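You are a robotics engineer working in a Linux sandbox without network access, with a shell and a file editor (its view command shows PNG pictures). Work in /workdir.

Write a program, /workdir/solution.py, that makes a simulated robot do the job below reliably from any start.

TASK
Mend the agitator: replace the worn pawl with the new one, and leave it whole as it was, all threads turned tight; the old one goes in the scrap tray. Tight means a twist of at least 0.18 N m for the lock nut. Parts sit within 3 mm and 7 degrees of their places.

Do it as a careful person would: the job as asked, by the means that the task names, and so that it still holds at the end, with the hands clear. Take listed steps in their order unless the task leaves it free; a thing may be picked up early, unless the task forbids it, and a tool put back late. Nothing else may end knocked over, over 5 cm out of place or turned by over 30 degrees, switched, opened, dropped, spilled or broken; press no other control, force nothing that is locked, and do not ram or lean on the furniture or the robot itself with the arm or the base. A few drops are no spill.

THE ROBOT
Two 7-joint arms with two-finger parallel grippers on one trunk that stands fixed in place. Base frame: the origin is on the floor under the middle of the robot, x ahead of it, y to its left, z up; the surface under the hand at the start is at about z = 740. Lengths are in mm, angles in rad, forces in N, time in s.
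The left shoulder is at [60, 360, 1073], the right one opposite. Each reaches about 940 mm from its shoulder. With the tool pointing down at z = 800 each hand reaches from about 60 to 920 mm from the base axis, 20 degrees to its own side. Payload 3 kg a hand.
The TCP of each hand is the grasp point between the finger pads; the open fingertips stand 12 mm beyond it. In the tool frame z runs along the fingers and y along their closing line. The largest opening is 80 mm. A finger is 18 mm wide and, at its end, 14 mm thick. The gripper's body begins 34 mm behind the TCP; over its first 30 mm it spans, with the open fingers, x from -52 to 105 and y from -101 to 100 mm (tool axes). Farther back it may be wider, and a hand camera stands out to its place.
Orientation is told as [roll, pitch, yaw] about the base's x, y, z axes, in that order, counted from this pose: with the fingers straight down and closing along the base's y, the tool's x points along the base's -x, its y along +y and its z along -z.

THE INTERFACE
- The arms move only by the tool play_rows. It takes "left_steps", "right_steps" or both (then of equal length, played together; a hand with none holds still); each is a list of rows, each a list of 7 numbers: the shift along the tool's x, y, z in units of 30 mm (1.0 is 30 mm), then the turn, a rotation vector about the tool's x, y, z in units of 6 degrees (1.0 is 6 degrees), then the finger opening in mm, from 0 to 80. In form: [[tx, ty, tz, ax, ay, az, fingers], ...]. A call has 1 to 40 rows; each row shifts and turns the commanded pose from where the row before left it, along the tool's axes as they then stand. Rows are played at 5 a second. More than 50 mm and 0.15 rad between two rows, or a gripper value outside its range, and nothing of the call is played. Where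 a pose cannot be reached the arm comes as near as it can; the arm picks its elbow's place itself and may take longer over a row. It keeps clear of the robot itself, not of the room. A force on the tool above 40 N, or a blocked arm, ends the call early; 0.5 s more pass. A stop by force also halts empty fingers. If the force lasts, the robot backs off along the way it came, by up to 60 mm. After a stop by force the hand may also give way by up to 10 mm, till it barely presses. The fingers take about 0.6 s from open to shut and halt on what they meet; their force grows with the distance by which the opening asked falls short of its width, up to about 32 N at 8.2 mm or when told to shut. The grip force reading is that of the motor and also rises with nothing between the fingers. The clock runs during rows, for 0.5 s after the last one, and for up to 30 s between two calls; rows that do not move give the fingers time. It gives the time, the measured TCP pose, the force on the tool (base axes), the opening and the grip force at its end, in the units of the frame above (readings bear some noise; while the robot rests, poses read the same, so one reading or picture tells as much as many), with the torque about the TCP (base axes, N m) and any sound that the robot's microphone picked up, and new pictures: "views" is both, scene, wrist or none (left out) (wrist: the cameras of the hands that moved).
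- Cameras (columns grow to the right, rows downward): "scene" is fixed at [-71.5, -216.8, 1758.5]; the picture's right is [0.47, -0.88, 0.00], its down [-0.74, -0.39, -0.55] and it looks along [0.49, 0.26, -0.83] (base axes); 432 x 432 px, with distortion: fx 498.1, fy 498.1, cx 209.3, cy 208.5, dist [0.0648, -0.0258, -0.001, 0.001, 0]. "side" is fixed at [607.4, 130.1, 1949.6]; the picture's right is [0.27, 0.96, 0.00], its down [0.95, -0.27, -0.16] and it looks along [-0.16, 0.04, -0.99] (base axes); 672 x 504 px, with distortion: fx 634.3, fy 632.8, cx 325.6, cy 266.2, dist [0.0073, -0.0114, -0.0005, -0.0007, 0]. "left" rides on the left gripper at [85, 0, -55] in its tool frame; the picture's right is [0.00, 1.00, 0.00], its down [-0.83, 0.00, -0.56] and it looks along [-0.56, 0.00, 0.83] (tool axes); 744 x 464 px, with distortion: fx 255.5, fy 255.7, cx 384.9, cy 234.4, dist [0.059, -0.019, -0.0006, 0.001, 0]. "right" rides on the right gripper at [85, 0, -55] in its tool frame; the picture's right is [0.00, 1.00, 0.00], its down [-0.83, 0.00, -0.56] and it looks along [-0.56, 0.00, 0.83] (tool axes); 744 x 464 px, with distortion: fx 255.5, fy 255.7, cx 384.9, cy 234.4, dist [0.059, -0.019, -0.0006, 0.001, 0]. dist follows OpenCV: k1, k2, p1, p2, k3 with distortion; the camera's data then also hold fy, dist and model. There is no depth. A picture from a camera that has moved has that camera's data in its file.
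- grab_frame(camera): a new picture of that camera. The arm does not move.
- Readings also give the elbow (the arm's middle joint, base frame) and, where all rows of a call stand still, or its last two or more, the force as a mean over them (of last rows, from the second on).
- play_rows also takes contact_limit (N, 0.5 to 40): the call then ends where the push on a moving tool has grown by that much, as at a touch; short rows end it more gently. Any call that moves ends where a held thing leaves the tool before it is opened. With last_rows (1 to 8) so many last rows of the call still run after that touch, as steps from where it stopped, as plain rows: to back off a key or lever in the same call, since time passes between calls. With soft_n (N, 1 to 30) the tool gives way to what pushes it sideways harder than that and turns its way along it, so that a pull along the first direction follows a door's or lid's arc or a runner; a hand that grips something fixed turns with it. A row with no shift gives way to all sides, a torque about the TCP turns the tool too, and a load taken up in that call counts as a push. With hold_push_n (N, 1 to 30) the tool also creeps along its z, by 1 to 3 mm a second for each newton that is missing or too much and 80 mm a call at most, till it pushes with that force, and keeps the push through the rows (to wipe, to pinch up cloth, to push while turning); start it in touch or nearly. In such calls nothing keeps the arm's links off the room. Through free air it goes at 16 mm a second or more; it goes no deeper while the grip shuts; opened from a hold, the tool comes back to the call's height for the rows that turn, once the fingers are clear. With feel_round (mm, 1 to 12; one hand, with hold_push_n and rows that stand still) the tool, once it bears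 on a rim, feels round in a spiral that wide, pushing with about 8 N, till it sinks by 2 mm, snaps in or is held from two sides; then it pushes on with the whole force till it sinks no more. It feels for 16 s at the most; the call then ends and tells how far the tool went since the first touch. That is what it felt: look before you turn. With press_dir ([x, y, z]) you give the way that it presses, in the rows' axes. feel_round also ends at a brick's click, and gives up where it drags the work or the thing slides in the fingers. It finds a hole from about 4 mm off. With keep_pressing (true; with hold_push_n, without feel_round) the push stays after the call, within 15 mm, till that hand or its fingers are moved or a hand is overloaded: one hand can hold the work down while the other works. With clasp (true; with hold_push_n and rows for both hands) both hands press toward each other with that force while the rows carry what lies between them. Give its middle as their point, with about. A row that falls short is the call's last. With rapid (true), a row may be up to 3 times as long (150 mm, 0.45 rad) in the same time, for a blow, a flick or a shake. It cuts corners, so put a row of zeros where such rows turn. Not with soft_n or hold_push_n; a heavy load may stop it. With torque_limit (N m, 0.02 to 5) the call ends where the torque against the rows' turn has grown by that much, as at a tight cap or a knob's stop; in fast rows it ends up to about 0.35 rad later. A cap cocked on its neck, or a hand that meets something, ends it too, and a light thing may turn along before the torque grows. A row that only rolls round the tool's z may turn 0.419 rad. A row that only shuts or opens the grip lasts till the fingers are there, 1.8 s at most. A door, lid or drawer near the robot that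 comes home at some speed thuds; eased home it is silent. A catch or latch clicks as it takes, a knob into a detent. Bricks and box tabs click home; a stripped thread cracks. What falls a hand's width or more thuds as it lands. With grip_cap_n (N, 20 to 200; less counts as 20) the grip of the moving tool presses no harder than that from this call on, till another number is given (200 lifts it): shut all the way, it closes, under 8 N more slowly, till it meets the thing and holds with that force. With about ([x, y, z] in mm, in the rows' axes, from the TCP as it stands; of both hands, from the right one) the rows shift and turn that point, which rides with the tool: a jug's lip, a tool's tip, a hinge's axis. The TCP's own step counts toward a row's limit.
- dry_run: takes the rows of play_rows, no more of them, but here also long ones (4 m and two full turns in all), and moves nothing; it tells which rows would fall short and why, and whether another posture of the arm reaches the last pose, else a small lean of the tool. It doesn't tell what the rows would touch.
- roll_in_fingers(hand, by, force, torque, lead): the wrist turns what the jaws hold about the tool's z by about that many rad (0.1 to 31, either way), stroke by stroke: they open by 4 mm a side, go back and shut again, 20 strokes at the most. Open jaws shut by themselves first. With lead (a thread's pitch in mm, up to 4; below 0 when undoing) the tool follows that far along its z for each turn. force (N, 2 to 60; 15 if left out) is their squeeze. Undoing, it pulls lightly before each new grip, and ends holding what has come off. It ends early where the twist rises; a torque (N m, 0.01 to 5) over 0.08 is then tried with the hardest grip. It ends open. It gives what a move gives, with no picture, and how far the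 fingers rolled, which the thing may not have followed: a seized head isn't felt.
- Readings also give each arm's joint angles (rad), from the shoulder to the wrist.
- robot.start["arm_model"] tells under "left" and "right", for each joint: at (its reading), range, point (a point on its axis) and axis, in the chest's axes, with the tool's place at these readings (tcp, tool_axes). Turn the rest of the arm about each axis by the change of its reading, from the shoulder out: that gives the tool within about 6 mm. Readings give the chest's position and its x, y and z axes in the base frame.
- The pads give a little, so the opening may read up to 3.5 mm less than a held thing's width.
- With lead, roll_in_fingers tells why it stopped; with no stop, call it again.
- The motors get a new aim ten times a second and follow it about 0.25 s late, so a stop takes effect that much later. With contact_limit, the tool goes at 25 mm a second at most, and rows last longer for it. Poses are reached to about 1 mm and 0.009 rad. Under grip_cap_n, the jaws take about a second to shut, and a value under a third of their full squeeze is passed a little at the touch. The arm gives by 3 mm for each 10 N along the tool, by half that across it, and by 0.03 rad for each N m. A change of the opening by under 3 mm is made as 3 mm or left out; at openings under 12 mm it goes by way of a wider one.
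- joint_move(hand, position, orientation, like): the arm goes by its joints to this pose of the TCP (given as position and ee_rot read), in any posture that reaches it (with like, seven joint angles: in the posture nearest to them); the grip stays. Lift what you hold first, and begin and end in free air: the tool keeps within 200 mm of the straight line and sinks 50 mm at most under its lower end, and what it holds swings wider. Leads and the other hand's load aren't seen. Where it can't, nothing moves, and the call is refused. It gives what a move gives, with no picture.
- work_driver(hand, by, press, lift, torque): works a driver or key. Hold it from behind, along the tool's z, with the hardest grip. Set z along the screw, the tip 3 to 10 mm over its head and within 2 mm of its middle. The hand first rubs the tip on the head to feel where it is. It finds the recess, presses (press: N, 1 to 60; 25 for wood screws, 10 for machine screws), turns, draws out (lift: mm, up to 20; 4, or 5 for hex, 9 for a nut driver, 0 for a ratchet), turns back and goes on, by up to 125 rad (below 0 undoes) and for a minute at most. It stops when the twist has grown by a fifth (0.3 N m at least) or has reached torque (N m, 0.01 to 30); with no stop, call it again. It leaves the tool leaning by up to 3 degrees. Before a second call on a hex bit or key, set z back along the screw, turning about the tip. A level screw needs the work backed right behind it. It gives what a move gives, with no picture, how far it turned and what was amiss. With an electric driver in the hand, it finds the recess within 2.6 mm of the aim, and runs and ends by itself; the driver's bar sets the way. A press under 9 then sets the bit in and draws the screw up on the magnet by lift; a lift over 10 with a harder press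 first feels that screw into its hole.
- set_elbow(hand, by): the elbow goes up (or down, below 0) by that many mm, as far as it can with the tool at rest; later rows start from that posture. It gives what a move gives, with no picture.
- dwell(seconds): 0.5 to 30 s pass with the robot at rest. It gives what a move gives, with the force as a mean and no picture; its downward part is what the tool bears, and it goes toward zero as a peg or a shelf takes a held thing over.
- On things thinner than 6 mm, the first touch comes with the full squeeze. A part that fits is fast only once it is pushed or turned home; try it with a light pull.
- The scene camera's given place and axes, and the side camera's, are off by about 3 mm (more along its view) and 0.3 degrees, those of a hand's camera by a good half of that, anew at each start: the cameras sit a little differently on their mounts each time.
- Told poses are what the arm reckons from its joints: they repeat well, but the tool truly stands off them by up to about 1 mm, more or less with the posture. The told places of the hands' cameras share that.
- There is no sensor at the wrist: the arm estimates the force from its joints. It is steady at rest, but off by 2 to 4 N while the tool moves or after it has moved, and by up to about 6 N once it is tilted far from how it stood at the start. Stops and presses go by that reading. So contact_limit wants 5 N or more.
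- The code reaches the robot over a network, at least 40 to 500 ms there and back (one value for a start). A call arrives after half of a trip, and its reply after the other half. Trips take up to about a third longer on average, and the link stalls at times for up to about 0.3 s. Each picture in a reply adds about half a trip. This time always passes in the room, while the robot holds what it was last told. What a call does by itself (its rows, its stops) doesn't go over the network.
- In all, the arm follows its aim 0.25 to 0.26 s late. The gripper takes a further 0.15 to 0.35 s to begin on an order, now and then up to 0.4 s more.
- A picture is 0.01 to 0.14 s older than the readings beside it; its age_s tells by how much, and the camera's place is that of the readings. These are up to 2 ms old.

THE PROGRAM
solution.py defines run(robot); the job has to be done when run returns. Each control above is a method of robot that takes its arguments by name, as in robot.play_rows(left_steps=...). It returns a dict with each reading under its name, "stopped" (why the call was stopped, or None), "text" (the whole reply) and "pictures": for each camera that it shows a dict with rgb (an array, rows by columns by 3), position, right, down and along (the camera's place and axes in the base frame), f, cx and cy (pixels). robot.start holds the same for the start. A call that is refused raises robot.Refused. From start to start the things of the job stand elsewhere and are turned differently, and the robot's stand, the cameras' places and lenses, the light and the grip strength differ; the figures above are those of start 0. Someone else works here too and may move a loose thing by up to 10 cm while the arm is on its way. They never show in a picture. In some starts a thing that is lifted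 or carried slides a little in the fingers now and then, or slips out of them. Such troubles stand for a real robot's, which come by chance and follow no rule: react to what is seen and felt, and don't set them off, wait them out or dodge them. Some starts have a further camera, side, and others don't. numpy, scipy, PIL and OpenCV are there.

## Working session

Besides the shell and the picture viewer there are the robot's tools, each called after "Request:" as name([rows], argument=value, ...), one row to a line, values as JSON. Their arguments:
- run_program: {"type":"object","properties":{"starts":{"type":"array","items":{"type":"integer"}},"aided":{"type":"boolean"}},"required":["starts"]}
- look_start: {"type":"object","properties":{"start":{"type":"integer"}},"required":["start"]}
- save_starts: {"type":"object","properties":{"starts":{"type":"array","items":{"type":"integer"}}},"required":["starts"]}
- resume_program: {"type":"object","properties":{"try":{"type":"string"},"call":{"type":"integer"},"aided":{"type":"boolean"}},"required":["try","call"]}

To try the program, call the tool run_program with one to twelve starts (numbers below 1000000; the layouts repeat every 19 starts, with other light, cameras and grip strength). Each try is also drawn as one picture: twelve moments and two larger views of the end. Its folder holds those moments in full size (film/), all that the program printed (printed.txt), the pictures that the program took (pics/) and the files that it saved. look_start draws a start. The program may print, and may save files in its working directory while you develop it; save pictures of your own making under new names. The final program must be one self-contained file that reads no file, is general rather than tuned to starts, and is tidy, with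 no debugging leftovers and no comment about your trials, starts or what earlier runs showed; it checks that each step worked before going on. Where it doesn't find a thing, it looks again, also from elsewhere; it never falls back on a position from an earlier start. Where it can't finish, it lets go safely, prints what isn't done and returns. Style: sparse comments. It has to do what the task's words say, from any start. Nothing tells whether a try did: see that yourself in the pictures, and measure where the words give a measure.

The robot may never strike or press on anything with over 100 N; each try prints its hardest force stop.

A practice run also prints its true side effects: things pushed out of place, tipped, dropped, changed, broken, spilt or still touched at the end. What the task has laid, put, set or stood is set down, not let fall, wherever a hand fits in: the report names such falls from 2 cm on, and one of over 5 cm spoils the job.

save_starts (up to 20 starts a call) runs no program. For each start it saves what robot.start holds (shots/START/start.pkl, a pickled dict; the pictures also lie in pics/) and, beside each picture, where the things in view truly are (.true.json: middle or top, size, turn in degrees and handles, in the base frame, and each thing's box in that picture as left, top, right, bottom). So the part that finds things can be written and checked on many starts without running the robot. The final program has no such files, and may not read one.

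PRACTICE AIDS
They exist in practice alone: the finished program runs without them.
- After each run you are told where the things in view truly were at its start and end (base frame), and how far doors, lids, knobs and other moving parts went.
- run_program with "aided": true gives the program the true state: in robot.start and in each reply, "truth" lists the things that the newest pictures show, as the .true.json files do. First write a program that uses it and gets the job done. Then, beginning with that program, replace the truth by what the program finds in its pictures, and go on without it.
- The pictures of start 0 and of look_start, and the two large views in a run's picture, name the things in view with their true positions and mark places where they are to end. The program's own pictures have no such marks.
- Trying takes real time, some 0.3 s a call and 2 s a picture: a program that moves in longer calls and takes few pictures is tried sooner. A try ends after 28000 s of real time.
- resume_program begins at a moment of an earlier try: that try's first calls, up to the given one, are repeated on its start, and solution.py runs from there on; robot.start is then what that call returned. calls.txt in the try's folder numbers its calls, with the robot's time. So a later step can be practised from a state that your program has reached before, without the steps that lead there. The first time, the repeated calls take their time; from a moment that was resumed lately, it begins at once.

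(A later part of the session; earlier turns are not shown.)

```bash
cd /workdir && cat src/c_part.py src/d_kin.py
```

```text
class Part:
    """A loose thing: its shape about its middle, where it is and how it lies.

    level is the height of its middle when fitted, perch how much higher it sits when merely laid on.
    neck and waist are height and width of where it is held when upright and when toppled.
    place is "seat", "table", "hand", "tray" or "lost"; doubt is how far off the centre may be.
    tumbled says that it may lie any way up, examined that this has been checked from close by.
    """

    def __init__(self, name, paint, points, level=0.0, perch=0.0, neck=(0, None), waist=(0, None), tilts=(90, 180)):
        self.name, self.paint, self.points = name, paint, points
        self.level, self.perch, self.neck, self.waist = TABLE + level, perch, neck, waist
        self.round_body = len(points) > 30
        self.rests = [np.eye(3)] + [turn("y", tilt) @ turn("z", spin) for tilt in tilts
                                    for spin in ((0,) if self.round_body or tilt == 180 else (0, 90, 180, 270))]
        self.place, self.centre, self.yaw, self.rest, self.doubt = "seat", None, 0.0, self.rests[0], np.inf
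        self.tumbled = self.examined = False
        self.seat, self.misses, self.second_looks = None, [], 1

    def __eq__(self, other):
        return self.name == other.name

    @property
    def axes(self):
        return turn("z", self.yaw) @ self.rest

    @property
    def tilt(self):
        return float(np.degrees(np.arccos(self.rest[2, 2])))

    @property
    def upright(self):
        return self.tilt < 1

    @property
    def lying(self):
        return 1 < self.tilt < 179

    @property
    def has_yaw(self):
        return self.lying or not self.round_body

    @property
    def half_height(self):
        return float(-(self.points @ self.rest[2]).min())

    @property
    def top(self):
        return at(self.centre, self.body()[:, 2].max())

    @property
    def radius(self):
        return float(np.linalg.norm((self.points @ self.rest.T)[:, :2], axis=1).max())

    def body(self, shift=(0.0, 0.0, 0.0), twist=0.0, tilt=(0.0, 0.0)):
        return self.centre + shift + self.points @ (turn("xyz", (*tilt, twist)) @ self.axes).T

    def posed(self, centre, yaw, rest):
        other = copy.copy(self)
        other.place, other.centre, other.yaw, other.rest = "table", centre, yaw, rest
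        return other

    def lay(self, spot, axes, level=TABLE):
        """Take the pose into which the part sinks when it is let go with these axes."""
        if self.round_body and axes[2, 2] < 0.9:
            axes = axes @ turn("z", bearing(-axes[2]))
        self.rest = max(self.rests, key=lambda rest: rest[2] @ axes[2])
        self.yaw = bearing(axes @ self.rest[0])
        self.place, self.centre = "table", at(spot, level + self.half_height)

    def lose(self, tumbled=True):
        self.place, self.tumbled, self.examined = "lost", self.tumbled or tumbled, False

    def ruled_out(self, point):
        return sum(apart(point, miss) < 25 for miss in self.misses) > 1

    def sightings(self, view, level=TABLE):
        """Copies of the part in the poses that would explain a patch of the picture, the best first."""
        found = []
        for outline in view.blobs(self.paint):
            if level == TABLE and view.table_around(outline) < 0.35:
                continue
            for rest in self.rests if self.tumbled else self.rests[:1]:
                points = self.points @ rest.T
                height = level - points[:, 2].min()
                middle = view.on_level(centroid(outline), height)
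                if middle is None or not 0.3 < cv2.contourArea(view.silhouette(middle + points)) / cv2.contourArea(outline) < 3:
                    continue
                trials = []
                for yaw in [self.yaw] if self.round_body and abs(rest[2, 2]) > 0.99 else range(0, 360, 10):
                    turned = points @ turn("z", yaw).T
                    seen = view.on_level(centroid(view.silhouette(middle + turned)), height)
                    if seen is not None:
                        trial = self.posed(2 * middle - seen, yaw, rest)
                        trials.append((overlap(outline, view.silhouette(trial.centre + turned)) + self.likeness(trial), trial))
                found += sorted(trials, key=lambda trial: -trial[0])[:1]
        return [trial for match, trial in sorted(found, key=lambda trial: -trial[0]) if match > 0.72]

    def fit_patches(self, views):
        """Fit the part to its patches in the views that show all of it and by itself; gives their overlap."""
        pairs = [(view, outline) for view in views if view.shows(view.project(self.body()), 6).all()
                 for outline in view.blobs(self.paint) if overlap(outline, view.silhouette(self.body())) > 0.65]
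        if not pairs:
            return 0.0
        fit = optimize.minimize(
            lambda change: -np.mean([overlap(outline, view.silhouette(self.body(at(change, 0), change[2]))) for view, outline in pairs]),
            np.zeros(3), method="Nelder-Mead", options={"initial_simplex": np.r_[[[0, 0, 0]], np.diag([6, 6, 15])], "xatol": 0.3})
        if -fit.fun < 0.87:
            return 0.0
        self.centre, self.yaw, self.doubt = self.centre + at(fit.x, 0), self.yaw + fit.x[2], 3.0
        return -fit.fun

    def likeness(self, other):
        """A small bonus that settles for the known way up where outlines can't tell."""
        return 0.015 * (self.axes[:, 2] @ other.axes[:, 2] - 1)

    def track(self, view, others, farthest, least_shown):
        """Take the part's place from a picture, where that knows better."""
        taken = [other for other in others if other.paint == self.paint]
        found = []
        for seen in self.sightings(view):
            distance = norm(seen.centre - view.origin)
            seen.doubt = 0.015 * distance ** 2 / (view.origin[2] - seen.centre[2]) + 0.15 * seen.radius
            shown = view.shows(view.project(seen.body()), 6).mean()
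            if (distance < farthest and shown >= least_shown and not self.ruled_out(seen.centre)
                    and all(apart(seen.centre, other.centre) > other.radius for other in taken)):
                found.append(seen)
        if self.place != "lost":
            same = [seen for seen in found if apart(seen.centre, self.centre) < seen.doubt + self.doubt]
            if same:
                found = same if same[0].doubt < self.doubt else []
            elif view.table_share(view.project(self.centre + 0.6 * self.points @ self.axes.T)) > 0.3:
                found = [seen for seen in found if apart(seen.centre, self.centre) < 160]
            else:
                found = []
        if found:
            self.adopt(found[0])
            self.examined = False

    def adopt(self, other):
        self.place, self.centre, self.yaw, self.rest, self.doubt = "table", other.centre, other.yaw, other.rest, other.doubt


class Room:
    """The free table top and what stands in the hands' way."""

    CELL = 10.0
    WORK_AREA = 660.0
    CORNER = np.array([0.0, -900.0])
    AGITATOR = ((110, 30), (90, 55), (70, 80), (52, 100), (40, 128), (20, SHAFT_TOP - TABLE))

    def __init__(self, parts):
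        self.parts = parts
        self.axis = None
        index = np.stack(np.meshgrid(np.arange(130), np.arange(200), indexing="ij"), axis=-1)
        self.cells = np.dstack([self.CORNER + self.CELL * index, np.full(index.shape[:2], TABLE)])
        self.bare = np.zeros(index.shape[:2], bool)
        self.explained = np.zeros_like(self.bare)
        self.from_edge = self.from_tall = np.full(self.bare.shape, 1e3)

    def distances(self, point):
        return np.linalg.norm(self.cells[..., :2] - point[:2], axis=-1)

    def to_edge(self, point):
        return self.from_edge.flat[self.distances(point).argmin()]

    def standing(self, skip=()):
        return [part for part in self.parts if part.place in ("seat", "table") and part.centre is not None and part not in skip]

    def agitator_body(self):
        return self.axis + rings((80, 30), (58, 150), (20, SHAFT_TOP - TABLE))

    def in_front(self, part, eye):
        """The bodies that may cover a part on the table."""
        others = [(other.centre, other.centre + 1.05 * (other.body() - other.centre))
                  for other in self.standing([part]) if other.place == "table"] + [(self.axis, self.agitator_body())]
        return [body for centre, body in others if apart(centre, eye) < apart(part.centre, eye)]

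    def on_plate(self, part):
        return np.abs(part.body() - self.axis)[:, :2].max(axis=1).min() < PLATE + 4

    def mark(self, view):
        """Note the bare table that a picture shows; what is never seen bare counts as tall."""
        pixels = view.project(self.cells)
        shown = view.shows(pixels)
        column, row = pixels[shown].round().astype(int).T
        self.bare[shown] |= view.open_table()[row, column]
        for centre, radius in [(self.axis, 150)] + [(part.centre, part.radius) for part in self.standing()]:
            self.explained |= self.distances(centre) < radius + 25
        clear = ndimage.binary_opening(self.bare | self.explained, iterations=2)
        patches = ndimage.label(ndimage.binary_closing(clear, iterations=2))[0]
        clear = patches == patches.flat[self.distances(self.axis).argmin()]
        # The wall has the table's colour, so the near edge is read where the wall is far.
        far_from_wall = np.abs(self.cells[0, :, 1] - self.axis[1] + 150) < 300
        near_edge = int(np.median(clear[:, far_from_wall].argmax(axis=0)))
        clear[:near_edge] = False
        self.from_edge = self.CELL * ndimage.distance_transform_edt(clear)
        clear[:near_edge + 4] = True
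        self.from_tall = self.CELL * (ndimage.distance_transform_edt(clear) - ndimage.distance_transform_edt(~clear))

    def obstacles(self, points, skip=(), agitator=True):
        """For each thing on the table, the points' level distances from it and its height."""
        index = (points[..., :2] - self.CORNER) / self.CELL
        yield ndimage.map_coordinates(self.from_tall, np.moveaxis(index, -1, 0), order=1, mode="nearest"), TALLEST
        columns = [(part.centre, part.radius, part.top[2]) for part in self.standing(skip) if agitator or part.place != "seat"]
        if agitator and self.axis is not None:
            columns += [(self.axis, radius, TABLE + height) for radius, height in self.AGITATOR]
        for centre, radius, top in columns:
            yield np.linalg.norm(points[..., :2] - centre[:2], axis=-1) - radius, top

    def clearance(self, points, skip=(), agitator=True):
        """The least gap between the points and the things on the table or the wall's side of the work area."""
        gaps = [np.maximum(distance, points[:, 2] - top) for distance, top in self.obstacles(points, skip, agitator)]
        return float(np.min(gaps + [self.axis[1] + self.WORK_AREA - points[:, 1]]))

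    def safe_height(self, points, margin=15.0):
        heights = [np.where(distance < margin, top, TABLE + margin) for distance, top in self.obstacles(points)]
        return np.max(heights, axis=0) + margin

    def free_spots(self, part, near):
        """Spots with room for the part, the roomy ones close to a point first."""
        edge = self.from_edge - part.radius
        plate = np.abs(self.cells - self.axis)[..., :2].max(axis=-1) - PLATE - 10
        gap = np.min([plate] + [self.distances(other.centre) - other.radius for other in self.standing([part])], axis=0) - part.radius
        cost = 0.5 * self.distances(near) - np.minimum(gap, 70) - np.minimum(edge, 100)
        cost[(edge < 35) | (gap < 30) | (self.distances(self.axis) > self.WORK_AREA - 140)] = np.inf
        cost, cells = cost[::3, ::3].ravel(), self.cells[::3, ::3].reshape(-1, 3)
        return [cells[i] for i in np.argsort(cost) if np.isfinite(cost[i])]


class Kinematics:
    """The arm's chain, used to choose postures and to judge reach."""

    def __init__(self, start, side):
        model = start["arm_model"][side]
        chest = np.array(start["chest axes"], float).T
        origin = np.array(start["chest position"], float)
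        self.zero = np.array(model["at"], float)
        self.low, self.high = np.array(model["range"], float).T
        self.points = np.array(model["point"], float) @ chest.T + origin
        self.axes = np.array(model["axis"], float) @ chest.T
        self.axes /= np.linalg.norm(self.axes, axis=1)[:, None]
        self.tcp = chest @ model["tcp"] + origin
        self.tool = chest @ np.array(model["tool_axes"], float).T
        self.shoulder, self.mirror = self.points[0], -np.sign(self.axes[0, 2])
        self.solved = {}

    def forward(self, q):
        turns = Rotation.from_rotvec(self.axes * (q - self.zero)[:, None]).as_matrix()
        rot, shift = np.eye(3), np.zeros(3)
        points, axes = np.empty((7, 3)), np.empty((7, 3))
        for i in range(7):
            points[i], axes[i] = rot @ self.points[i] + shift, rot @ self.axes[i]
            shift = shift + rot @ (self.points[i] - turns[i] @ self.points[i])
            rot = rot @ turns[i]
        return rot @ self.tcp + shift, rot @ self.tool, points, axes

    def descend(self, q, position, axes):
        for _ in range(60):
            tcp, tool, points, joint_axes = self.forward(q)
            error = np.r_[(position - tcp) / 400, Rotation.from_matrix(axes @ tool.T).as_rotvec()]
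            if norm(error) < 1e-3:
                return q
            jacobian = np.c_[np.cross(joint_axes, tcp - points) / 400, joint_axes].T
            step = jacobian.T @ np.linalg.solve(jacobian @ jacobian.T + 2e-3 * np.eye(6), error)
            q = np.clip(q + step / max(1.0, np.abs(step).max() / 0.4), self.low, self.high)
        return None

    def ease(self, q):
        """How far a posture is from joint limits and from the stretched arm, in rad."""
        return float(min((q - self.low).min(), (self.high - q).min(), q[3] - 0.47))

    def solve(self, position, axes):
        """An elbow-up posture for the pose and its ease; (None, -1) if there is none."""
        key = tuple(np.r_[position / 4, 30 * axes.ravel()].round())
        if key not in self.solved:
            self.solved[key] = self.best_posture(position, axes)
        return self.solved[key]

    def best_posture(self, position, axes):
        best, best_score = None, -np.inf
        way = -self.mirror * np.radians(bearing(position - self.shoulder))
        roll = (way + self.mirror * np.radians(yaw_of(axes)) - self.low[6] + 0.25) % (2 * np.pi) + self.low[6] - 0.25
        for spread in (0.0, -0.5, 0.5):
            seed = [way - spread, 0.3, spread, 1.9, 0.0, 0.9, roll]
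            q = self.descend(np.clip(seed, self.low, self.high), position, axes)
            if q is not None:
                score = min(self.ease(q), 0.4) - 0.1 * abs(q[2]) - 0.05 * abs(q[4])
                if score > best_score:
                    best, best_score = q, score
        return (None, -1.0) if best is None else (best, self.ease(best))

    def leading_to(self, target, position, axes):
        """The posture at a position from which a straight move ends in the best one for the target."""
        q = self.solve(target, axes)[0]
        for point in np.linspace(target, position, 7):
            q = None if q is None else self.descend(q, point, axes)
        return q if q is not None and self.ease(q) > 0.05 else self.solve(position, axes)[0]

    def forearm(self, q):
        """Middles of balls that cover the forearm, which bows to one side, and the wrist."""
        _, _, points, axes = self.forward(q)
        back, aside, up = self.mirror * axes[4:]
        bow = np.array([[0, 0], [0, 75], [65, 75], [130, 70], [190, 35], [250, 0], [320, 0], [384, 0]])
        return np.r_[points[5] + bow @ [back, -aside], [points[6] + 107 * up]]
```

```bash
cd /workdir && cat src/e_arm.py
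```

```text
class Arm:
    """Moves one hand in the base frame and keeps track of its commanded pose and its load."""

    def __init__(self, robot, side):
        self.robot, self.side, self.sign = robot, side, 1 if side == "left" else -1
        self.chain = Kinematics(robot.start, side)
        self.home = np.array([380.0, 520.0 * self.sign, 1150.0])
        self.opening, self.sounds, self.barred, self.bumped = 80.0, "", [], False
        self.load = self.load_offset = self.load_axes = self.load_width = None
        self.mount, self.table_colour, self.calibrated = CAMERA.copy(), None, False
        self.read(robot.start)
        self.resync()
        self.first_view = self.view()

    def read(self, reply):
        self.reply = reply
        self.position = np.array(reply[f"{self.side}_position"], float)
        self.axes = Rotation.from_euler("xyz", reply[f"{self.side}_ee_rot"]).as_matrix() @ TOOL_DOWN
        self.width = reply[f"{self.side}_gripper_width"]
        self.sounds += "".join(line for line in reply["text"].splitlines() if line.startswith("heard"))
        if self.load and (self.width < 0.5 * self.load_width or "left the tool" in (reply["stopped"] or "")):
            part, self.load = self.load, None
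            part.centre = self.position + self.axes @ self.load_offset
            self.resync()
            raise Dropped(self, part)
        return reply

    def resync(self):
        self.aim, self.aim_axes = self.position.copy(), self.axes.copy()

    def view(self):
        """The picture of the last reply; the open fingers in it tell how the camera is mounted."""
        view = View(self.reply["pictures"][self.side], self.position + self.axes @ self.mount, self.table_colour)
        self.table_colour = view.table_colour
        if not self.calibrated and self.width > 79.5:
            shift, match = fit_outline([view], lambda change: [
                ("dark", self.position + (PAD * [1, side, 1] - change) @ self.axes.T) for side in (1, -1)],
                (2, 2, 2), reach=12, convex=False)
            if match > 0.7:
                self.mount, self.calibrated = CAMERA + shift, True
                view.origin = self.position + self.axes @ self.mount
        half = self.width / 2
        for side in (1, -1):
            pad = np.r_[box((-10, 10), (half - 1, half + 15), (13,)), box((-10, 10), (half - 1, half + 19), (-6,))]
            link = np.r_[box((-11, 11), (half + 6, half + 19), (-5,)), box((-11, 11), (half + 4, half + 45), (-45,))]
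            for points in (pad, link):
                view.hide(self.position + points * [1, side, 1] @ self.axes.T)
        return view

    def look(self):
        self.play([self.still()], views="wrist")
        return self.view()

    def load_points(self):
        return self.load_offset + self.load.points @ self.load_axes.T

    def points(self, position, axes):
        """Points on the hand and its load at a pose."""
        points = hand_points(self.load_width if self.load else max(self.opening, self.width))
        if self.load:
            inner = [self.load_offset + self.load.points[::2] * [share, share, 1] @ self.load_axes.T for share in (1, 0.5, 0)]
            points = np.concatenate([points, *inner])
        return position + points @ axes.T

    def gap_at_home(self, points):
        """How far the points stay, seen from above, from this arm while it waits."""
        line = np.linspace(self.chain.shoulder, self.home, 5)
        return float(np.linalg.norm((points[:, None] - line)[..., :2], axis=-1).min()) - 130

    def high_point(self, position, axes):
        """A point high over a position, drawn in toward the shoulder if that is out of reach."""
        for share in np.arange(0, 0.4, 0.04):
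            point = at(position + share * (self.chain.shoulder - position), max(HIGH, position[2]))
            if self.chain.solve(point, axes)[1] > 0.12:
                return point
        return at(position, max(HIGH, position[2]))

    def wrist_yaw(self, position, axes):
        """The hand's yaw, counted so that the wrist never has to turn past its end."""
        middle = bearing(position - self.chain.shoulder) - 45 * self.sign
        return middle + wrap(yaw_of(axes) - middle)

    def path(self, start, end, step, spin):
        """Evenly spaced poses along a straight line, without the first."""
        (here, here_axes), (there, there_axes) = start, end
        yaw = self.wrist_yaw(there, there_axes) - self.wrist_yaw(here, here_axes)
        if angle_between(here_axes, there_axes) < 10:
            yaw = wrap(yaw)
        tilt = Rotation.from_matrix(here_axes.T @ turn("z", -yaw) @ there_axes).as_rotvec()
        count = int(np.ceil(max(1.0, norm(there - here) / step, (abs(yaw) + np.degrees(norm(tilt))) / spin)))
        return [(here + share * (there - here), turn("z", share * yaw) @ here_axes @ Rotation.from_rotvec(share * tilt).as_matrix())
                for share in np.arange(1, count + 1) / count]

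    def rows(self, poses):
        rows = []
        for (here, here_axes), (there, there_axes) in zip([(self.aim, self.aim_axes)] + poses, poses):
            twist = Rotation.from_matrix(here_axes.T @ there_axes).as_rotvec(degrees=True)
            rows.append([float(value) for value in (*here_axes.T @ (there - here) / 30, *twist / 6, self.opening)])
        return rows

    def still(self):
        return [0.0] * 6 + [self.opening]

    def play(self, rows, **options):
        return self.read(self.robot.play_rows(**{f"{self.side}_steps": rows}, **options))

    def through(self, corners, step, spin):
        starts = [(self.aim, self.aim_axes)] + corners
        return [pose for start, end in zip(starts, corners) for pose in self.path(start, end, step, spin)]

    def postures(self, corners):
        """The joint angles that the arm is likely to pass through."""
        postures = [np.array(self.reply[f"{self.side}_joint angles"], float)]
        for pose in self.through(corners, 60, 20):
            posture = self.chain.descend(postures[-1], *pose)
            postures.append(postures[-1] if posture is None else posture)
        return postures

    def can_follow(self, corners):
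        poses = self.through(corners, 50, 15)
        poses = [poses[round(i)] for i in np.linspace(0, len(poses) - 1, min(len(poses), 40))]
        return "fall short" not in self.robot.dry_run(**{f"{self.side}_steps": self.rows(poses)})["text"]

    def move(self, position, axes=None, step=35.0, via=(), **options):
        """Go in a straight line, or by way of other poses; True if the move ran to its end."""
        axes = self.aim_axes if axes is None else axes
        rows = self.rows(self.through([*via, (position, axes)], step, 8.2))
        for first in range(0, len(rows), 40):
            if self.play(rows[first:first + 40], **options)["stopped"]:
                self.resync()
                return False
        if norm(self.position - position) > 3 or angle_between(self.axes, axes) > 2:
            self.resync()
            return False
        # The aim is not reported, so its estimate is drawn toward the readings.
        drift = Rotation.from_matrix(axes.T @ self.axes).as_rotvec()
        self.aim = position + 0.5 * (self.position - position)
        self.aim_axes = axes @ Rotation.from_rotvec(0.5 * drift).as_matrix()
        return True

    def go(self, position, axes=None, step=35.0, via=()):
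        """A move through free air, which has to arrive."""
        axes = self.aim_axes if axes is None else axes
        if self.move(position, axes, step, via):
            return
        self.bumped = bool(self.reply["stopped"])
        self.fingers(self.opening)
        if self.bumped or norm(self.position - position) > 40 or not self.move(position, axes, step):
            self.give_up(position, axes)

    def give_up(self, position, axes):
        self.barred.append((position, axes))
        raise Unreachable(f"the {self.side} hand could not get to {np.round(position)}")

    def is_barred(self, position, axes):
        return any(apart(position, point) < 45 and angle_between(axes, pose) < 11 for point, pose in self.barred)

    def settle(self, position, axes):
        """Arrive precisely; the arm ignores steps under a millimetre, so it retries from above."""
        self.go(position, axes, step=12)
        for _ in range(3):
            if apart(self.position, position) <= 0.5 and angle_between(self.axes, axes) < 0.6:
                return
            self.go(position + 3 * UP, axes)
            self.go(position, axes)

    def lower(self, target, axes, step=3.0):
        """Go down to a touch a little past the target; gives the height left over it."""
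        for _ in range(3):
            before = self.position[2]
            arrived = self.move(target - 4 * UP, axes, step=step, contact_limit=6)
            if arrived or self.position[2] < target[2] + 1.5 or before - self.position[2] < 1.0:
                break
        return float(self.position[2] - target[2])

    def swing(self, position, axes, target=None):
        """Go by the joints, into a good posture for the pose or a later target; False if there is no such way."""
        posture = self.chain.leading_to(position if target is None else target, position, axes)
        if posture is None:
            return False
        angles = Rotation.from_matrix(axes @ TOOL_DOWN).as_euler("xyz")
        try:
            self.read(self.robot.joint_move(hand=self.side, position=position.tolist(), orientation=angles.tolist(),
                                            like=posture.tolist()))
        except self.robot.Refused:
            return False
        self.resync()
        return True

    def fingers(self, opening):
        self.opening = float(opening)
        if opening > 0:
            self.load = None
        self.play([self.still()] * 2)

    def press_down(self, newtons, rows=5, **options):
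        self.play([self.still()] * rows, hold_push_n=newtons, press_dir=(self.aim_axes.T @ -UP).tolist(), **options)
        self.resync()
        return self.reply["stopped"] or ""

    def roll(self, **options):
        """Turn the nut stroke by stroke; gives why that stopped."""
        self.load = None
        self.read(self.robot.roll_in_fingers(hand=self.side, **options))
        self.resync()
        self.opening = float(np.clip(self.width, 0, 80))
        return self.reply["stopped"] or ""
```

```bash
cd /workdir && cat src/f_hands.py
```

```text
@dataclass(eq=False)
class Grip:
    """A way to take a part: by a point on its axis, height over its middle, that lies depth beyond the TCP.

    spare is the opening beyond its width, tip_to the lean in which a toppled part is to be set down.
    """

    arm: Arm
    part: Part
    yaw: float
    lean: float
    height: float
    depth: float
    cost: float = 0.0
    spare: float = 24.0
    overhead: bool = False
    tip_to: float = None

    @property
    def axes(self):
        return hand_pose(self.yaw, self.lean)

    @property
    def position(self):
        point = self.part.centre + self.height * self.part.axes[:, 2] - self.depth * self.axes[:, 2]
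        return at(point, max(point[2], TABLE + 2.5 - (hand_points(80) @ self.axes[2]).min()))

    @property
    def width(self):
        _, width = self.part.neck if self.part.upright else self.part.waist
        return width or float(np.ptp(self.part.body() @ self.axes[:, 1]))

    @property
    def opening(self):
        return min(80.0, self.width + self.spare)

    def clears_palm(self):
        faces, points = ConvexHull(self.part.body()).equations, hand_points(self.opening)
        palm = self.position + points[points[:, 2] < -30] @ self.axes.T
        return (palm @ faces[:, :3].T + faces[:, 3]).max(axis=1).min() > 1

    def lookouts(self):
        """Where the hand looks from: high up, with the camera over the part, and just over it."""
        position = self.position
        hover = position + 135 * UP + (25 + (0.4 if self.lean > 0 else 1.3) * self.lean) * heading(self.yaw)
        near = at(position, max(self.part.top[2] + 32, position[2] + 28))
        if not self.overhead:
            return [hover, near]
        over = self.part.top - self.axes @ [68.0, 0.0, 50.0]
        over[2] = max(over[2], near[2])
        return [over, near] if self.part.place == "seat" else [hover, over, near]


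class Hands:
    """Moving, searching, gripping and setting down, with both arms."""

    def __init__(self, robot, parts):
        self.robot = robot
        self.arms = self.left, self.right = Arm(robot, "left"), Arm(robot, "right")
        self.room = Room(parts)

    def other(self, arm):
        return self.right if arm is self.left else self.left

    def rate(self, arm, positions, axes, points, skip=(), agitator=True):
        """Room round the hand and ease of the arm, each the least over the positions."""
        bodies = np.concatenate([position + points @ axes.T for position in positions])
        room, ease = min(self.room.clearance(bodies, skip, agitator), self.other(arm).gap_at_home(bodies)), np.inf
        for position in positions:
            if room < 2 or ease < 0 or arm.is_barred(position, axes):
                return room, -1.0
            posture, here = arm.chain.solve(position, axes)
            ease = min(ease, here)
            if posture is not None:
                room = min(room, self.forearm_room(arm, posture))
        return room, ease

    def forearm_room(self, arm, posture):
        return self.room.clearance(arm.chain.forearm(posture)) - FOREARM

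    def rate_grip(self, grip):
        return self.rate(grip.arm, [grip.position] + grip.lookouts(), grip.axes, hand_points(grip.opening),
                         [grip.part], grip.part.place != "seat")

    def best_grip(self, grips, least_room=3.0, least_ease=0.08):
        best, best_score = None, -np.inf
        for grip in sorted(grips, key=lambda grip: grip.cost):
            if 2 - grip.cost <= best_score:
                break
            room, ease = self.rate_grip(grip)
            score = min(room / 25, 1) + min(ease / 0.4, 1) - grip.cost
            if room >= least_room and ease >= least_ease and score > best_score and grip.clears_palm():
                best, best_score = grip, score
        return best

    def route(self, arm, goal, axes):
        """Poses along a clear way, from over the hand to the goal. A load is carried low."""
        start = at(arm.aim, 0), arm.aim_axes
        poses = [start] + arm.path(start, (at(goal, 0), axes), 25, 8)
        points = np.array([arm.points(*pose) for pose in poses])
        least = ndimage.maximum_filter1d((self.room.safe_height(points) - points[..., 2]).max(axis=1), 3)
        straight = np.linspace(arm.aim[2], goal[2], len(poses))
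        if arm.load:
            straight[0 if arm.aim[2] > HIGH - 5 else 1:-1] = TABLE
        index = np.arange(len(poses))
        heights = (np.maximum(least, straight) - 22 * np.abs(index[:, None] - index)).max(axis=1)
        return [(at(position, z), pose) for (position, pose), z in zip(poses, heights)] + [(goal, axes)]

    def follow(self, arm, route):
        first, *across, last, goal = route
        for (position, axes), via in ((first, ()), (last, across), (goal, ())):
            if norm(position - arm.aim) > 1.5 or angle_between(axes, arm.aim_axes) > 1:
                arm.go(position, axes, via=via)

    def rise(self, arm):
        if arm.aim[2] < HIGH - 5:
            try:
                self.follow(arm, self.route(arm, arm.high_point(arm.aim, arm.aim_axes), arm.aim_axes))
            except Unreachable:
                if arm.position[2] < SHAFT_TOP:
                    raise

    def go_home(self, arm):
        if norm(arm.position - arm.home) > 20:
            self.rise(arm)
            if not arm.swing(arm.home, hand_pose()):
                arm.move(arm.home, hand_pose())

    def travel(self, arm, goal, axes, onward=()):
        """Go to a pose, in a posture from which the onward positions can be reached too."""
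        self.go_home(self.other(arm))
        high, home = (arm.high_point(goal, axes), axes), (arm.home, hand_pose())
        ways = [[], [(*high, [goal, *onward][-1])], [home, high]]
        if arm.load and apart(arm.aim, self.room.axis) > apart(goal, self.room.axis):
            ways.insert(1, [(arm.high_point(arm.aim, axes), axes, goal)])
        if abs(lean_of(axes) - lean_of(arm.axes)) > 25 and not arm.load:
            ways.pop(0)
        for swings in ways:
            swung = False
            for pose in swings:
                self.rise(arm)
                swung = arm.swing(*pose)
            route = self.route(arm, goal, axes)
            if self.is_safe(arm, route + [(position, axes) for position in onward], swung or swings is ways[-1]):
                try:
                    return self.follow(arm, route)
                except Unreachable:
                    if arm.bumped:
                        raise
                    arm.barred.pop()
        arm.give_up(goal, axes)

    def is_safe(self, arm, corners, any_posture):
        """Whether the arm can pass through these poses with its forearm clear, and end in a good posture."""
        postures, good = arm.postures(corners), arm.chain.solve(*corners[-1])[0]
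        if not any_posture and good is not None and np.abs(postures[-1] - good).max() > 1.3:
            return False
        now, *later = (self.forearm_room(arm, posture) for posture in postures)
        return min(later) > min(now - 2, 0) and arm.can_follow(corners)

    def scan(self, view, arm=None):
        """Follow the things on the table in a picture."""
        view = view.without([self.room.agitator_body()])
        if arm and arm.load:
            view.hide(arm.position + (arm.load_offset + 1.3 * (arm.load_points() - arm.load_offset)) @ arm.axes.T)
        for part in self.room.parts:
            if part.place in ("table", "lost"):
                part.track(view, self.room.standing([part]), 800, 1.0)
        self.room.mark(view)

    def look(self, arm):
        view = arm.look()
        self.scan(view, arm)
        return view

    def look_over(self, point, yaw, height=TABLE + 270):
        """A picture of the table round a point; None if no hand gets there."""
        position, axes = at(point, height), hand_pose(yaw)
        if self.room.clearance(position + hand_points(80) @ axes.T) < 20:
            position = at(point, HIGH)
        eases = {arm: self.rate(arm, [position], axes, hand_points(80))[1] for arm in self.arms}
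        arm = max(eases, key=eases.get)
        if eases[arm] < 0.1:
            return None
        with suppress(Unreachable):
            arm.opening = 80.0
            self.travel(arm, position, axes)
            return self.look(arm)

    def search(self, part):
        """Look for a lost part from one place after another; True once it is seen."""
        axis = self.room.axis
        last = axis + [0, -200, 0] if part.centre is None else part.centre
        stands = sorted(((axis + [x, y, 0], yaw) for x, y, yaw in SEARCH_STANDS), key=lambda stand: apart(stand[0], last))
        views = []
        for point, yaw in [(last, yaw) for yaw in (0, -90, 90)] + stands:
            views.append(self.look_over(point, yaw))
            if part.place != "lost":
                return True
        for arm in self.arms:
            self.go_home(arm)
        scene = View(self.robot.grab_frame(camera="scene")["pictures"]["scene"])
        for least_shown in (1.0, 0.5):
            for view in filter(None, views + [scene]):
                part.track(view.without([self.room.agitator_body()]), self.room.standing([part]), 1600, least_shown)
                if part.place != "lost":
                    return True
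        return False

    def approach(self, grip):
        """Come down over a part, looking; gives the views, or None if the part is elsewhere."""
        arm, planned, views = grip.arm, grip.part.centre, []
        arm.opening = grip.opening
        first, *onward = grip.lookouts()
        self.travel(arm, first, grip.axes, onward + [grip.position])
        for number in range(len(onward) + 1):
            if number:
                arm.go(grip.lookouts()[number], grip.axes)
            views.append(self.look(arm))
            if apart(grip.part.centre, planned) > 20 or self.rate_grip(grip)[0] < 1:
                return None
        return views if grip.part.tumbled and grip.part.radius > 45 else views[-2:]

    def close_on(self, grip):
        """Go down from the last lookout and take the part; False if the fingers don't find it."""
        arm, part = grip.arm, grip.part
        slack = 7 if part.tumbled else 3
        arm.settle(grip.position + 8 * UP, grip.axes)
        if not arm.move(grip.position, grip.axes, step=3, contact_limit=6):
            arm.move(grip.position, grip.axes, step=3, contact_limit=6)
        if arm.position[2] < grip.position[2] + slack:
            arm.fingers(0)
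            if abs(arm.width + 0.8 - grip.width) < slack:
                self.hold(arm, part)
                return True
            arm.fingers(grip.opening)
        arm.go(grip.lookouts()[-1], grip.axes, step=15)
        return False

    def hold(self, arm, part):
        arm.load, arm.load_width, part.place, part.misses = part, arm.width, "hand", []
        arm.load_offset = arm.axes.T @ (part.centre - arm.position) * [1, 0, 1]
        arm.load_axes = arm.aim_axes.T @ part.axes

    def standing_pose(self, arm, spot, axes, level=TABLE):
        """Where the TCP is when the load stands on a spot."""
        return at(spot - axes @ arm.load_offset, level - arm.points(np.zeros(3), axes)[:, 2].min())

    def can_stand(self, arm, spot, axes, level=TABLE, skip=(), least_room=15.0, least_ease=0.25):
        position = self.standing_pose(arm, spot, axes, level)
        points = np.r_[hand_points(min(80, arm.load_width + 24)), arm.load_points()]
        room, ease = self.rate(arm, [position, position + 135 * UP], axes, points, skip)
        return room >= least_room and ease >= least_ease

    def places(self, arm, poses, near, suits):
        """Spots and hand poses for standing the load: easy ones that suit it first."""
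        spots, part = self.room.free_spots(arm.load, near), copy.copy(arm.load)
        for least_ease, choice, reach, choosy in ((0.5, 3, 25, True), (0.35, 5, 60, True), (0.2, 12, 150, True),
                                                  (0.2, 5, 60, False), (0.1, 12, 150, False)):
            for spot in spots[:reach]:
                for axes in poses[:choice]:
                    part.lay(spot, axes @ arm.load_axes)
                    if self.can_stand(arm, spot, axes, least_ease=least_ease) and (not choosy or suits(part)):
                        yield spot, axes

    def put_on_table(self, arm, yaw, lean, near, suits=lambda part: True):
        """Stand the load on a free spot, with the hand's yaw as near to the given one as may be."""
        poses = [hand_pose(yaw + slack, lean) for slack in sorted(range(-150, 181, 30), key=abs)]
        for _ in range(6):
            spot, axes = next(self.places(arm, poses, near, suits), (None, None))
            if spot is None:
                break
            with suppress(Unreachable):
                target = self.standing_pose(arm, spot, axes)
                self.travel(arm, target + 40 * UP, axes, [target])
                self.look(arm)
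                if self.can_stand(arm, spot, axes, least_room=8, least_ease=0):
                    return self.set_down(arm, spot, axes)
        raise Failed(f"there is no free place for the {arm.load.name}")

    def set_down(self, arm, spot, axes, level=TABLE):
        part = arm.load
        arm.lower(self.standing_pose(arm, spot, axes, level), axes, step=4)
        part.lay(arm.position + arm.axes @ arm.load_offset, arm.axes @ arm.load_axes, level)
        part.doubt, part.examined = (20.0, False) if part.tumbled else (2.0, part.examined)
        arm.fingers(min(80, arm.load_width + (24 if level == TABLE else 10)))
        arm.move(at(arm.aim, max(part.top[2] + 32, arm.aim[2] + 28)), step=15)
```

```bash
cd /workdir && sed -n 1,330p src/g_job.py
```

```text
@dataclass
class Seat:
    """Where a part sat, and the hand that took it from there."""

    centre: np.ndarray
    yaw: float
    arm: Arm
    axes: np.ndarray


class Job(Hands):
    """The repair, step by step."""

    def __init__(self, robot):
        pawl = np.r_[box((-6, 5.6), (-11, 11), (-6.5, 8.5)), box((-4.7, 4.3), (-9.7, 9.7), (-8.5,))]
        tray = np.r_[box((-60, 60), (-39, 39), (-14, 14)), box((-54, 54), (-45, 45), (-14, 14))]
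        self.cap = Part("cap", "blue", rings((28.6, 30.3), (27.8, -30.3)), 211.3, perch=2, neck=(13.5, 58), waist=(0, 57))
        self.nut = Part("lock nut", "black", rings((15.2, 8), (15.2, -2), (7, -8)), 197, perch=8, neck=(6, 30), waist=(3, 30))
        self.auger = Part("auger", "white", rings((25, 46), (28, 40), (53, -8), (55, -32), (42, -46)), 143,
                          neck=(40, 56), waist=(38, 56), tilts=(120, 41, 180))
        self.retainer = Part("retainer", "black", rings((11, 10), (28, -5), (28, -10)), 137,
                             neck=(8.8, 22), waist=(-7.5, 56), tilts=(140, 180))
        self.worn = Part("worn pawl", "brown", pawl, 118.5)
        self.new = Part("new pawl", "orange", pawl, 118.5)
        self.tray = Part("scrap tray", "red", tray, tilts=())
        self.new.place = self.tray.place = "lost"
        self.stack = [self.cap, self.nut, self.auger, self.retainer]
        super().__init__(robot, self.stack + [self.worn, self.new, self.tray])

    def steps(self):
        yield "find the agitator, the new pawl and the tray", self.survey
        for part in self.stack:
            yield f"take off the {part.name}", lambda part=part: self.take_off(part)
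        yield "find the worn pawl", self.find_worn
        yield "put the worn pawl in the scrap tray", self.scrap_worn
        yield "fit the new pawl", self.fit_new
        for part in reversed(self.stack):
            yield f"refit the {part.name}", lambda part=part: self.put_back(part)

    def carry_out(self, step):
        """Do a step, and take it up again with empty hands after a slip, a bad fit or a blocked way."""
        trouble = None
        for _ in range(8):
            try:
                if trouble:
                    print(f"Trying again: {trouble}.")
                    self.recover(trouble)
                return step()
            except (Dropped, Misplaced, Unreachable) as latest:
                trouble = latest
        raise trouble

    def recover(self, trouble):
        """Get clear of a part that has slipped and find where it came to rest; set down one that is held."""
        if isinstance(trouble, Dropped):
            arm, part = trouble.arm, trouble.part
            part.lose()
            arm.fingers(min(80, arm.load_width + 10))
            arm.move(arm.aim + 40 * UP, step=8)
            self.locate(part)
        for arm in self.arms:
            self.unload(arm)

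    def unload(self, arm):
        if arm.load:
            arm.move(arm.aim + 20 * UP, step=4)
            self.put_on_table(arm, yaw_of(arm.axes), lean_of(arm.axes), arm.position)

    # Looking

    def first_views(self):
        yield from (arm.first_view for arm in self.arms)
        yield from (View(picture) for name, picture in self.robot.start["pictures"].items() if name in ("scene", "side"))
        for x, y in ((600, 250), (450, 100), (650, 50), (450, 400)):
            self.left.swing(np.array([x, y, HIGH + 80]), hand_pose())
            yield self.left.look()

    def survey(self):
        arm, cap = self.left, self.cap
        level = cap.level - cap.half_height
        self.go_home(self.right)
        for view in self.first_views():
            for _ in range(3):
                found = cap.sightings(view, level)
                if not found or cap.centre is not None and apart(found[0].centre, cap.centre) < 10:
                    break
                cap.centre = found[0].centre
                if not arm.swing(at(cap.centre, HIGH), hand_pose()):
                    arm.move(at(cap.centre, HIGH), hand_pose())
                view = arm.look()
            if found:
                break
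            cap.centre = None
        else:
            raise Failed("the agitator could not be found")
        cap.centre, views = found[0].centre, []
        for yaw in (95, 5, -85, -175):
            arm.move(at(cap.centre, cap.top[2] + 50), hand_pose(bearing(cap.centre - arm.chain.shoulder) + yaw))
            views.append(arm.look())
        if not self.measure(cap, views):
            raise Failed("the cap could not be measured")
        self.set_axis(cap)
        for each in [self.left.first_view, self.right.first_view, view] + views:
            self.scan(each)
        for part in (self.new, self.tray):
            self.find(part)

    def set_axis(self, part):
        self.room.axis = at(part.centre, TABLE)
        for other in self.stack:
            if other.place == "seat" and other != part:
                other.centre = at(part.centre, other.level)

    def marks(self, part, shift=(0.0, 0.0, 0.0), twist=0.0, tilt=(0.0, 0.0)):
        """The outlines by which a part is measured: pairs of paint and points."""
        centre = part.centre + shift
        if part.place != "seat":
            if part == self.auger and part.upright:
                return [("dark", centre + rings((4.8, 46)))]
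            return [(part.paint, part.body(shift, twist, tilt))]
        if part in (self.cap, self.nut):
            return [("blue" if part == self.cap else "dark", part.body(shift))]
        if part == self.new:
            return [("orange", part.body(shift, twist).clip([-np.inf, -np.inf, TABLE + 115], np.inf))]
        base = centre - (part.level - TABLE) * UP
        if part == self.auger:
            return [("light", base + rings((108.7, 12), count=64))]
        carrier = rings((37.6, 115), (37.6, 100), count=48)
        if part == self.retainer:
            return [("dark", base + carrier)]
        base = base - PAWL_CIRCLE * heading(part.yaw + twist)
        pawl = box((PAWL_CIRCLE - 6, PAWL_CIRCLE + 5.6), (-11, 11), (115, 127))
        return [("dark", base + carrier)] + [("orange", base + pawl @ turn("z", part.yaw + twist + yaw).T)
                                             for yaw in (90, 180, 270)]

    def measure(self, part, views, lift=1.0):
        """Fit a part's place to close views; lift is the doubt about its height. Gives the match, 0 if it is poor."""
        if part == self.auger and part.tumbled:
            return part.fit_patches(views)
        if part.place == "table":
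            views = [view.without(self.room.in_front(part, view.origin)) for view in views]
        shift = best_shift(views[:1], self.marks(part), 12)
        tilt = 6 if part.tumbled and self.room.on_plate(part) else 0.01
        change, match = fit_outline(views, lambda change: self.marks(part, shift + change[:3], change[3], change[4:]),
                                    (3, 3, lift, 8 if part.has_yaw else 0.01, tilt, tilt))
        if match < 0.45:
            return 0.0
        part.centre, part.yaw, part.doubt = part.centre + shift + change[:3], part.yaw + change[3], 1.0
        return match

    def find(self, part):
        """Get hold of a lost part's place: on the table, in the tray or back on its seat."""
        if part.place != "lost" or self.search(part):
            return
        if not part.tumbled:
            part.lose()
            self.find(part)
        elif part == self.worn and self.in_tray(self.look_over(self.tray.centre, 0)):
            part.place = "tray"
        elif part == self.auger and self.hangs_on_shaft(part):
            part.examined = True
        elif part.seat and not part.ruled_out(part.seat.centre):
            self.note_seated(part, part.perch)
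        elif part.second_looks:
            part.misses, part.second_looks = [], part.second_looks - 1
            self.find(part)
        else:
            raise Failed(f"the {part.name} could not be found")

    def hangs_on_shaft(self, auger):
        """Whether the auger has caught, cocked, on the shaft's end; the hole in its top tells which way."""
        poses = [auger.posed(self.room.axis + 28 * heading(yaw) + 189 * UP, yaw, auger.rests[2]) for yaw in range(0, 360, 2)]
        for view in filter(None, (self.look_over(self.room.axis, yaw, HIGH) for yaw in (0, -90, 90, 180))):
            hole, rim = (view.sample("dark", view.project([pose.centre + rings((radius, 46)) @ pose.axes.T for pose in poses]))
                         for radius in (2, 11))
            contrast = hole.mean(axis=1) - rim.max(axis=1)
            if contrast.max() > 0.5:
                auger.adopt(poses[contrast.argmax()])
                return True
        return False

    def note_seated(self, part, height=0.0):
        part.place, part.centre, part.yaw, part.rest = "seat", part.seat.centre + height * UP, part.seat.yaw, part.rests[0]
        part.tumbled = False

    def miss(self, part):
        """Note that a part isn't where or how it was thought to be."""
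        part.misses.append(part.centre)
        if part.place == "table" or part.seat and part.ruled_out(part.centre):
            part.lose(tumbled=len(part.misses) > 1 or part.place == "seat")

    def unsure(self, part):
        return part.place == "lost" or part.place == "table" and not part.examined and (part.tumbled or part == self.new)

    def locate(self, part):
        """Make sure of where a part is and how it lies."""
        for attempt in range(12):
            self.find(part)
            if not self.unsure(part):
                return
            with suppress(Unreachable):
                self.examine(part, wrap(70 * attempt, 240))
        raise Failed(f"the {part.name} could not be made out")

    def viewing_grip(self, part, liked_yaw):
        """A grip that stays short of the part however it lies, for the sake of its lookouts."""
        clear = max(np.ptp(part.points @ rest[2]) for rest in part.rests) + 4 - part.half_height
        for depth in clear + np.array([0, 40, 90]):
            grip = self.best_grip(
                Grip(arm, part, liked_yaw + yaw, lean, 0, depth, abs(lean) / 40 + abs(yaw) / 400, spare=80, overhead=True)
                for arm in self.arms for yaw in range(-180, 180, 20) for lean in (0, -20, 20, -33))
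            if grip:
                return grip

    def examine(self, part, liked_yaw):
        """Find out from close by which way up a part lies and where it faces."""
        grip = self.viewing_grip(part, liked_yaw)
        if grip is None:
            part.misses.append(part.centre)
            return self.miss(part)
        views = self.approach(grip)
        if views is None:
            return
        near = ([seen for seen in part.sightings(view) if apart(seen.centre, part.centre) < 25] for view in views)
        trials = next(filter(None, near), []) if part.tumbled else [part]
        best, best_match = None, 0.3
        for trial in trials:
            match = self.measure(trial, views, 4 if part.tumbled else 1) + part.likeness(trial)
            lift = trial.centre[2] - trial.half_height - TABLE
            match -= (lift - np.clip(lift, 0, 8 if self.room.on_plate(trial) else 0)) ** 2 / 80
            if match > best_match:
                best, best_match = trial, match
        if best is None:
            return self.miss(part)
        part.adopt(best)
        part.examined = True
        if part == self.new and not part.lying:
            self.find_teeth(views[0])
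        if part == self.cap and not part.lying:
            part.rest = part.rests[-1 if self.shows_socket(views[0]) else 0]
        if part.examined and part.upright and not self.room.on_plate(part):
            part.tumbled = False

    def find_teeth(self, view):
        """Turn the new pawl toward its teeth, which ripple one long edge; their phase tells which way is up."""
        pawl, along = self.new, np.linspace(-9.5, 9.5, 39)
        self.measure(pawl, [view], 0.01)
        wave = np.hanning(43)[2:-2] * np.exp(2j * np.pi * along / 4.4)
        edge = box((4.4, 5.0, 5.6), along, (8.5,))
        ripples = []
        for yaw in (pawl.yaw, pawl.yaw + 180):
            pixels = view.project(pawl.centre + edge @ turn("z", yaw).T)
            lines = np.array([view.sample(paint, pixels) for paint in ("orange", "light")]).reshape(6, -1)
            ripples.append((lines - lines.mean(axis=1, keepdims=True)) @ wave)
        front, back = np.abs(ripples).sum(axis=1)
        pawl.examined = max(front, back) > 2 * min(front, back)
        pawl.yaw = wrap(pawl.yaw + 180 * (back > front))
        phase = np.angle(ripples[int(back > front)].sum(), deg=True)
        pawl.rest = pawl.rests[-1 if pawl.tumbled and abs(wrap(phase + 80)) < 90 else 0]

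    def shows_socket(self, view):
        """Whether the cap turns its underside up, which has a small ring in its middle."""
        steps = np.linspace(-6, 6, 13)
        middles = self.cap.top + box(steps, steps, (-20,))[:, None]
        inside, ring, outside = (view.sample("light", view.project(middles + rings((radius, 0)))) for radius in (4, 6, 8))
        return np.median(2 * ring - inside - outside, axis=1).max() > 0.2

    def in_tray(self, view):
        """Whether a picture shows something lying in the tray."""
        outlines = view.blobs("red") if view else []
        if not outlines:
            return False
        inside = cv2.fillConvexPoly(np.zeros_like(view.hidden), max(outlines, key=cv2.contourArea).astype(np.int32), 1)
        odd = cv2.erode(inside, np.ones((9, 9), np.uint8)) & (view.paints["red"] < 0.45) & (view.hidden == 0)
        return cv2.erode(odd, np.ones((3, 3), np.uint8)).sum() > 8

    # Taking

    def round_grips(self, part):
        """Grips for the stack's parts; the one that took a part off puts it back turned as it was."""
        lean, depth, liked = (43, 3.7, 90) if part == self.retainer else (0, 0, 0)
        liked = yaw_of(part.seat.axes) + part.yaw - part.seat.yaw if part.seat else liked
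        other = 1.6 if part.seat and part != self.nut else 0
        return [Grip(self.left, part, wrap(liked + yaw), lean, part.neck[0], depth,
                     abs(yaw) / 400 + other * (yaw != 0) + cost, overhead=overhead)
                for yaw in range(-180, 180, 15) for overhead, cost in ([(False, 0)] if lean else [(True, 0), (False, 0.8)])
                if overhead or lean or part.place != "seat"]

    def pocket_grip(self, arm, pawl, cost=0.0):
        """The grip that fits beside the shaft: by the pawl's ends, leaning over its teeth."""
        return Grip(arm, pawl, wrap(pawl.yaw + 180), -35, 9.9, 4.4, cost, spare=16)

    def plain_grips(self, part, arms):
        """Grips from above, for moving a part as it lies."""
        height, depth = (part.neck[0], 0) if part.upright else (part.waist[0], 6 * part.round_body)
        period = 90 if not part.round_body else 180 if part.lying else 15
        yaws = [(wrap(part.yaw + yaw), abs(wrap(yaw, period))) for yaw in range(0, 360, 15)]
        return [Grip(arm, part, yaw, lean, height, depth, abs(lean) / 50 + abs(yaw) / 600 + skew / 10)
                for arm in arms for yaw, skew in yaws if skew <= 30 for lean in (0, -20, 20, -33, 33, 45)]

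    def righting_grips(self, part):
        """Grips from the side of a toppled part's top, from which the hand can tip it up."""
        if part.upright or part == self.worn:
            return []
        yaws = (0, -15, 15) if part.lying else range(0, 360, 30 if part.round_body else 90)
        tip = 45 if part == self.retainer and not part.lying else part.tilt
        return [Grip(arm, part, wrap(part.yaw + yaw + 180 * (lean < 0)), lean, part.waist[0], 10,
                     cost + part.lying * abs(yaw) / 20, tip_to=np.clip(lean - np.sign(lean) * tip, -33, 50))
                for arm in self.arms for yaw in yaws
                for lean, cost in ((50, 0), (-33, 0), (43, 0.2), (-25, 0.2), (35, 0.4))]

    def inspect(self, grip):
        """Come down over a part and fit the grip to it; False if the grip has to be planned anew."""
        part, before, yaw, opening = grip.part, grip.part.centre, grip.part.yaw, grip.opening
        views = self.approach(grip)
        if views is None or self.unsure(part):
            return False
        lift = 3 if part.place == "seat" and part.seat else 1
        if not (self.measure(part, views, lift) or part.examined and (part.tumbled or self.measure(part, views[:1], 0.1))):
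            self.miss(part)
            return False
        if part.place == "seat" and part == self.auger and apart(part.centre, before) < 3:
            part.centre = before
        elif part.place == "seat" and part in self.stack and not part.seat:
            self.set_axis(part)
        error = wrap(part.yaw - yaw, 90) if part.has_yaw else 0.0
        grip.yaw += error
        return abs(error) < 20 and abs(opening - grip.opening) < 4 and self.rate_grip(grip)[0] > -1
```

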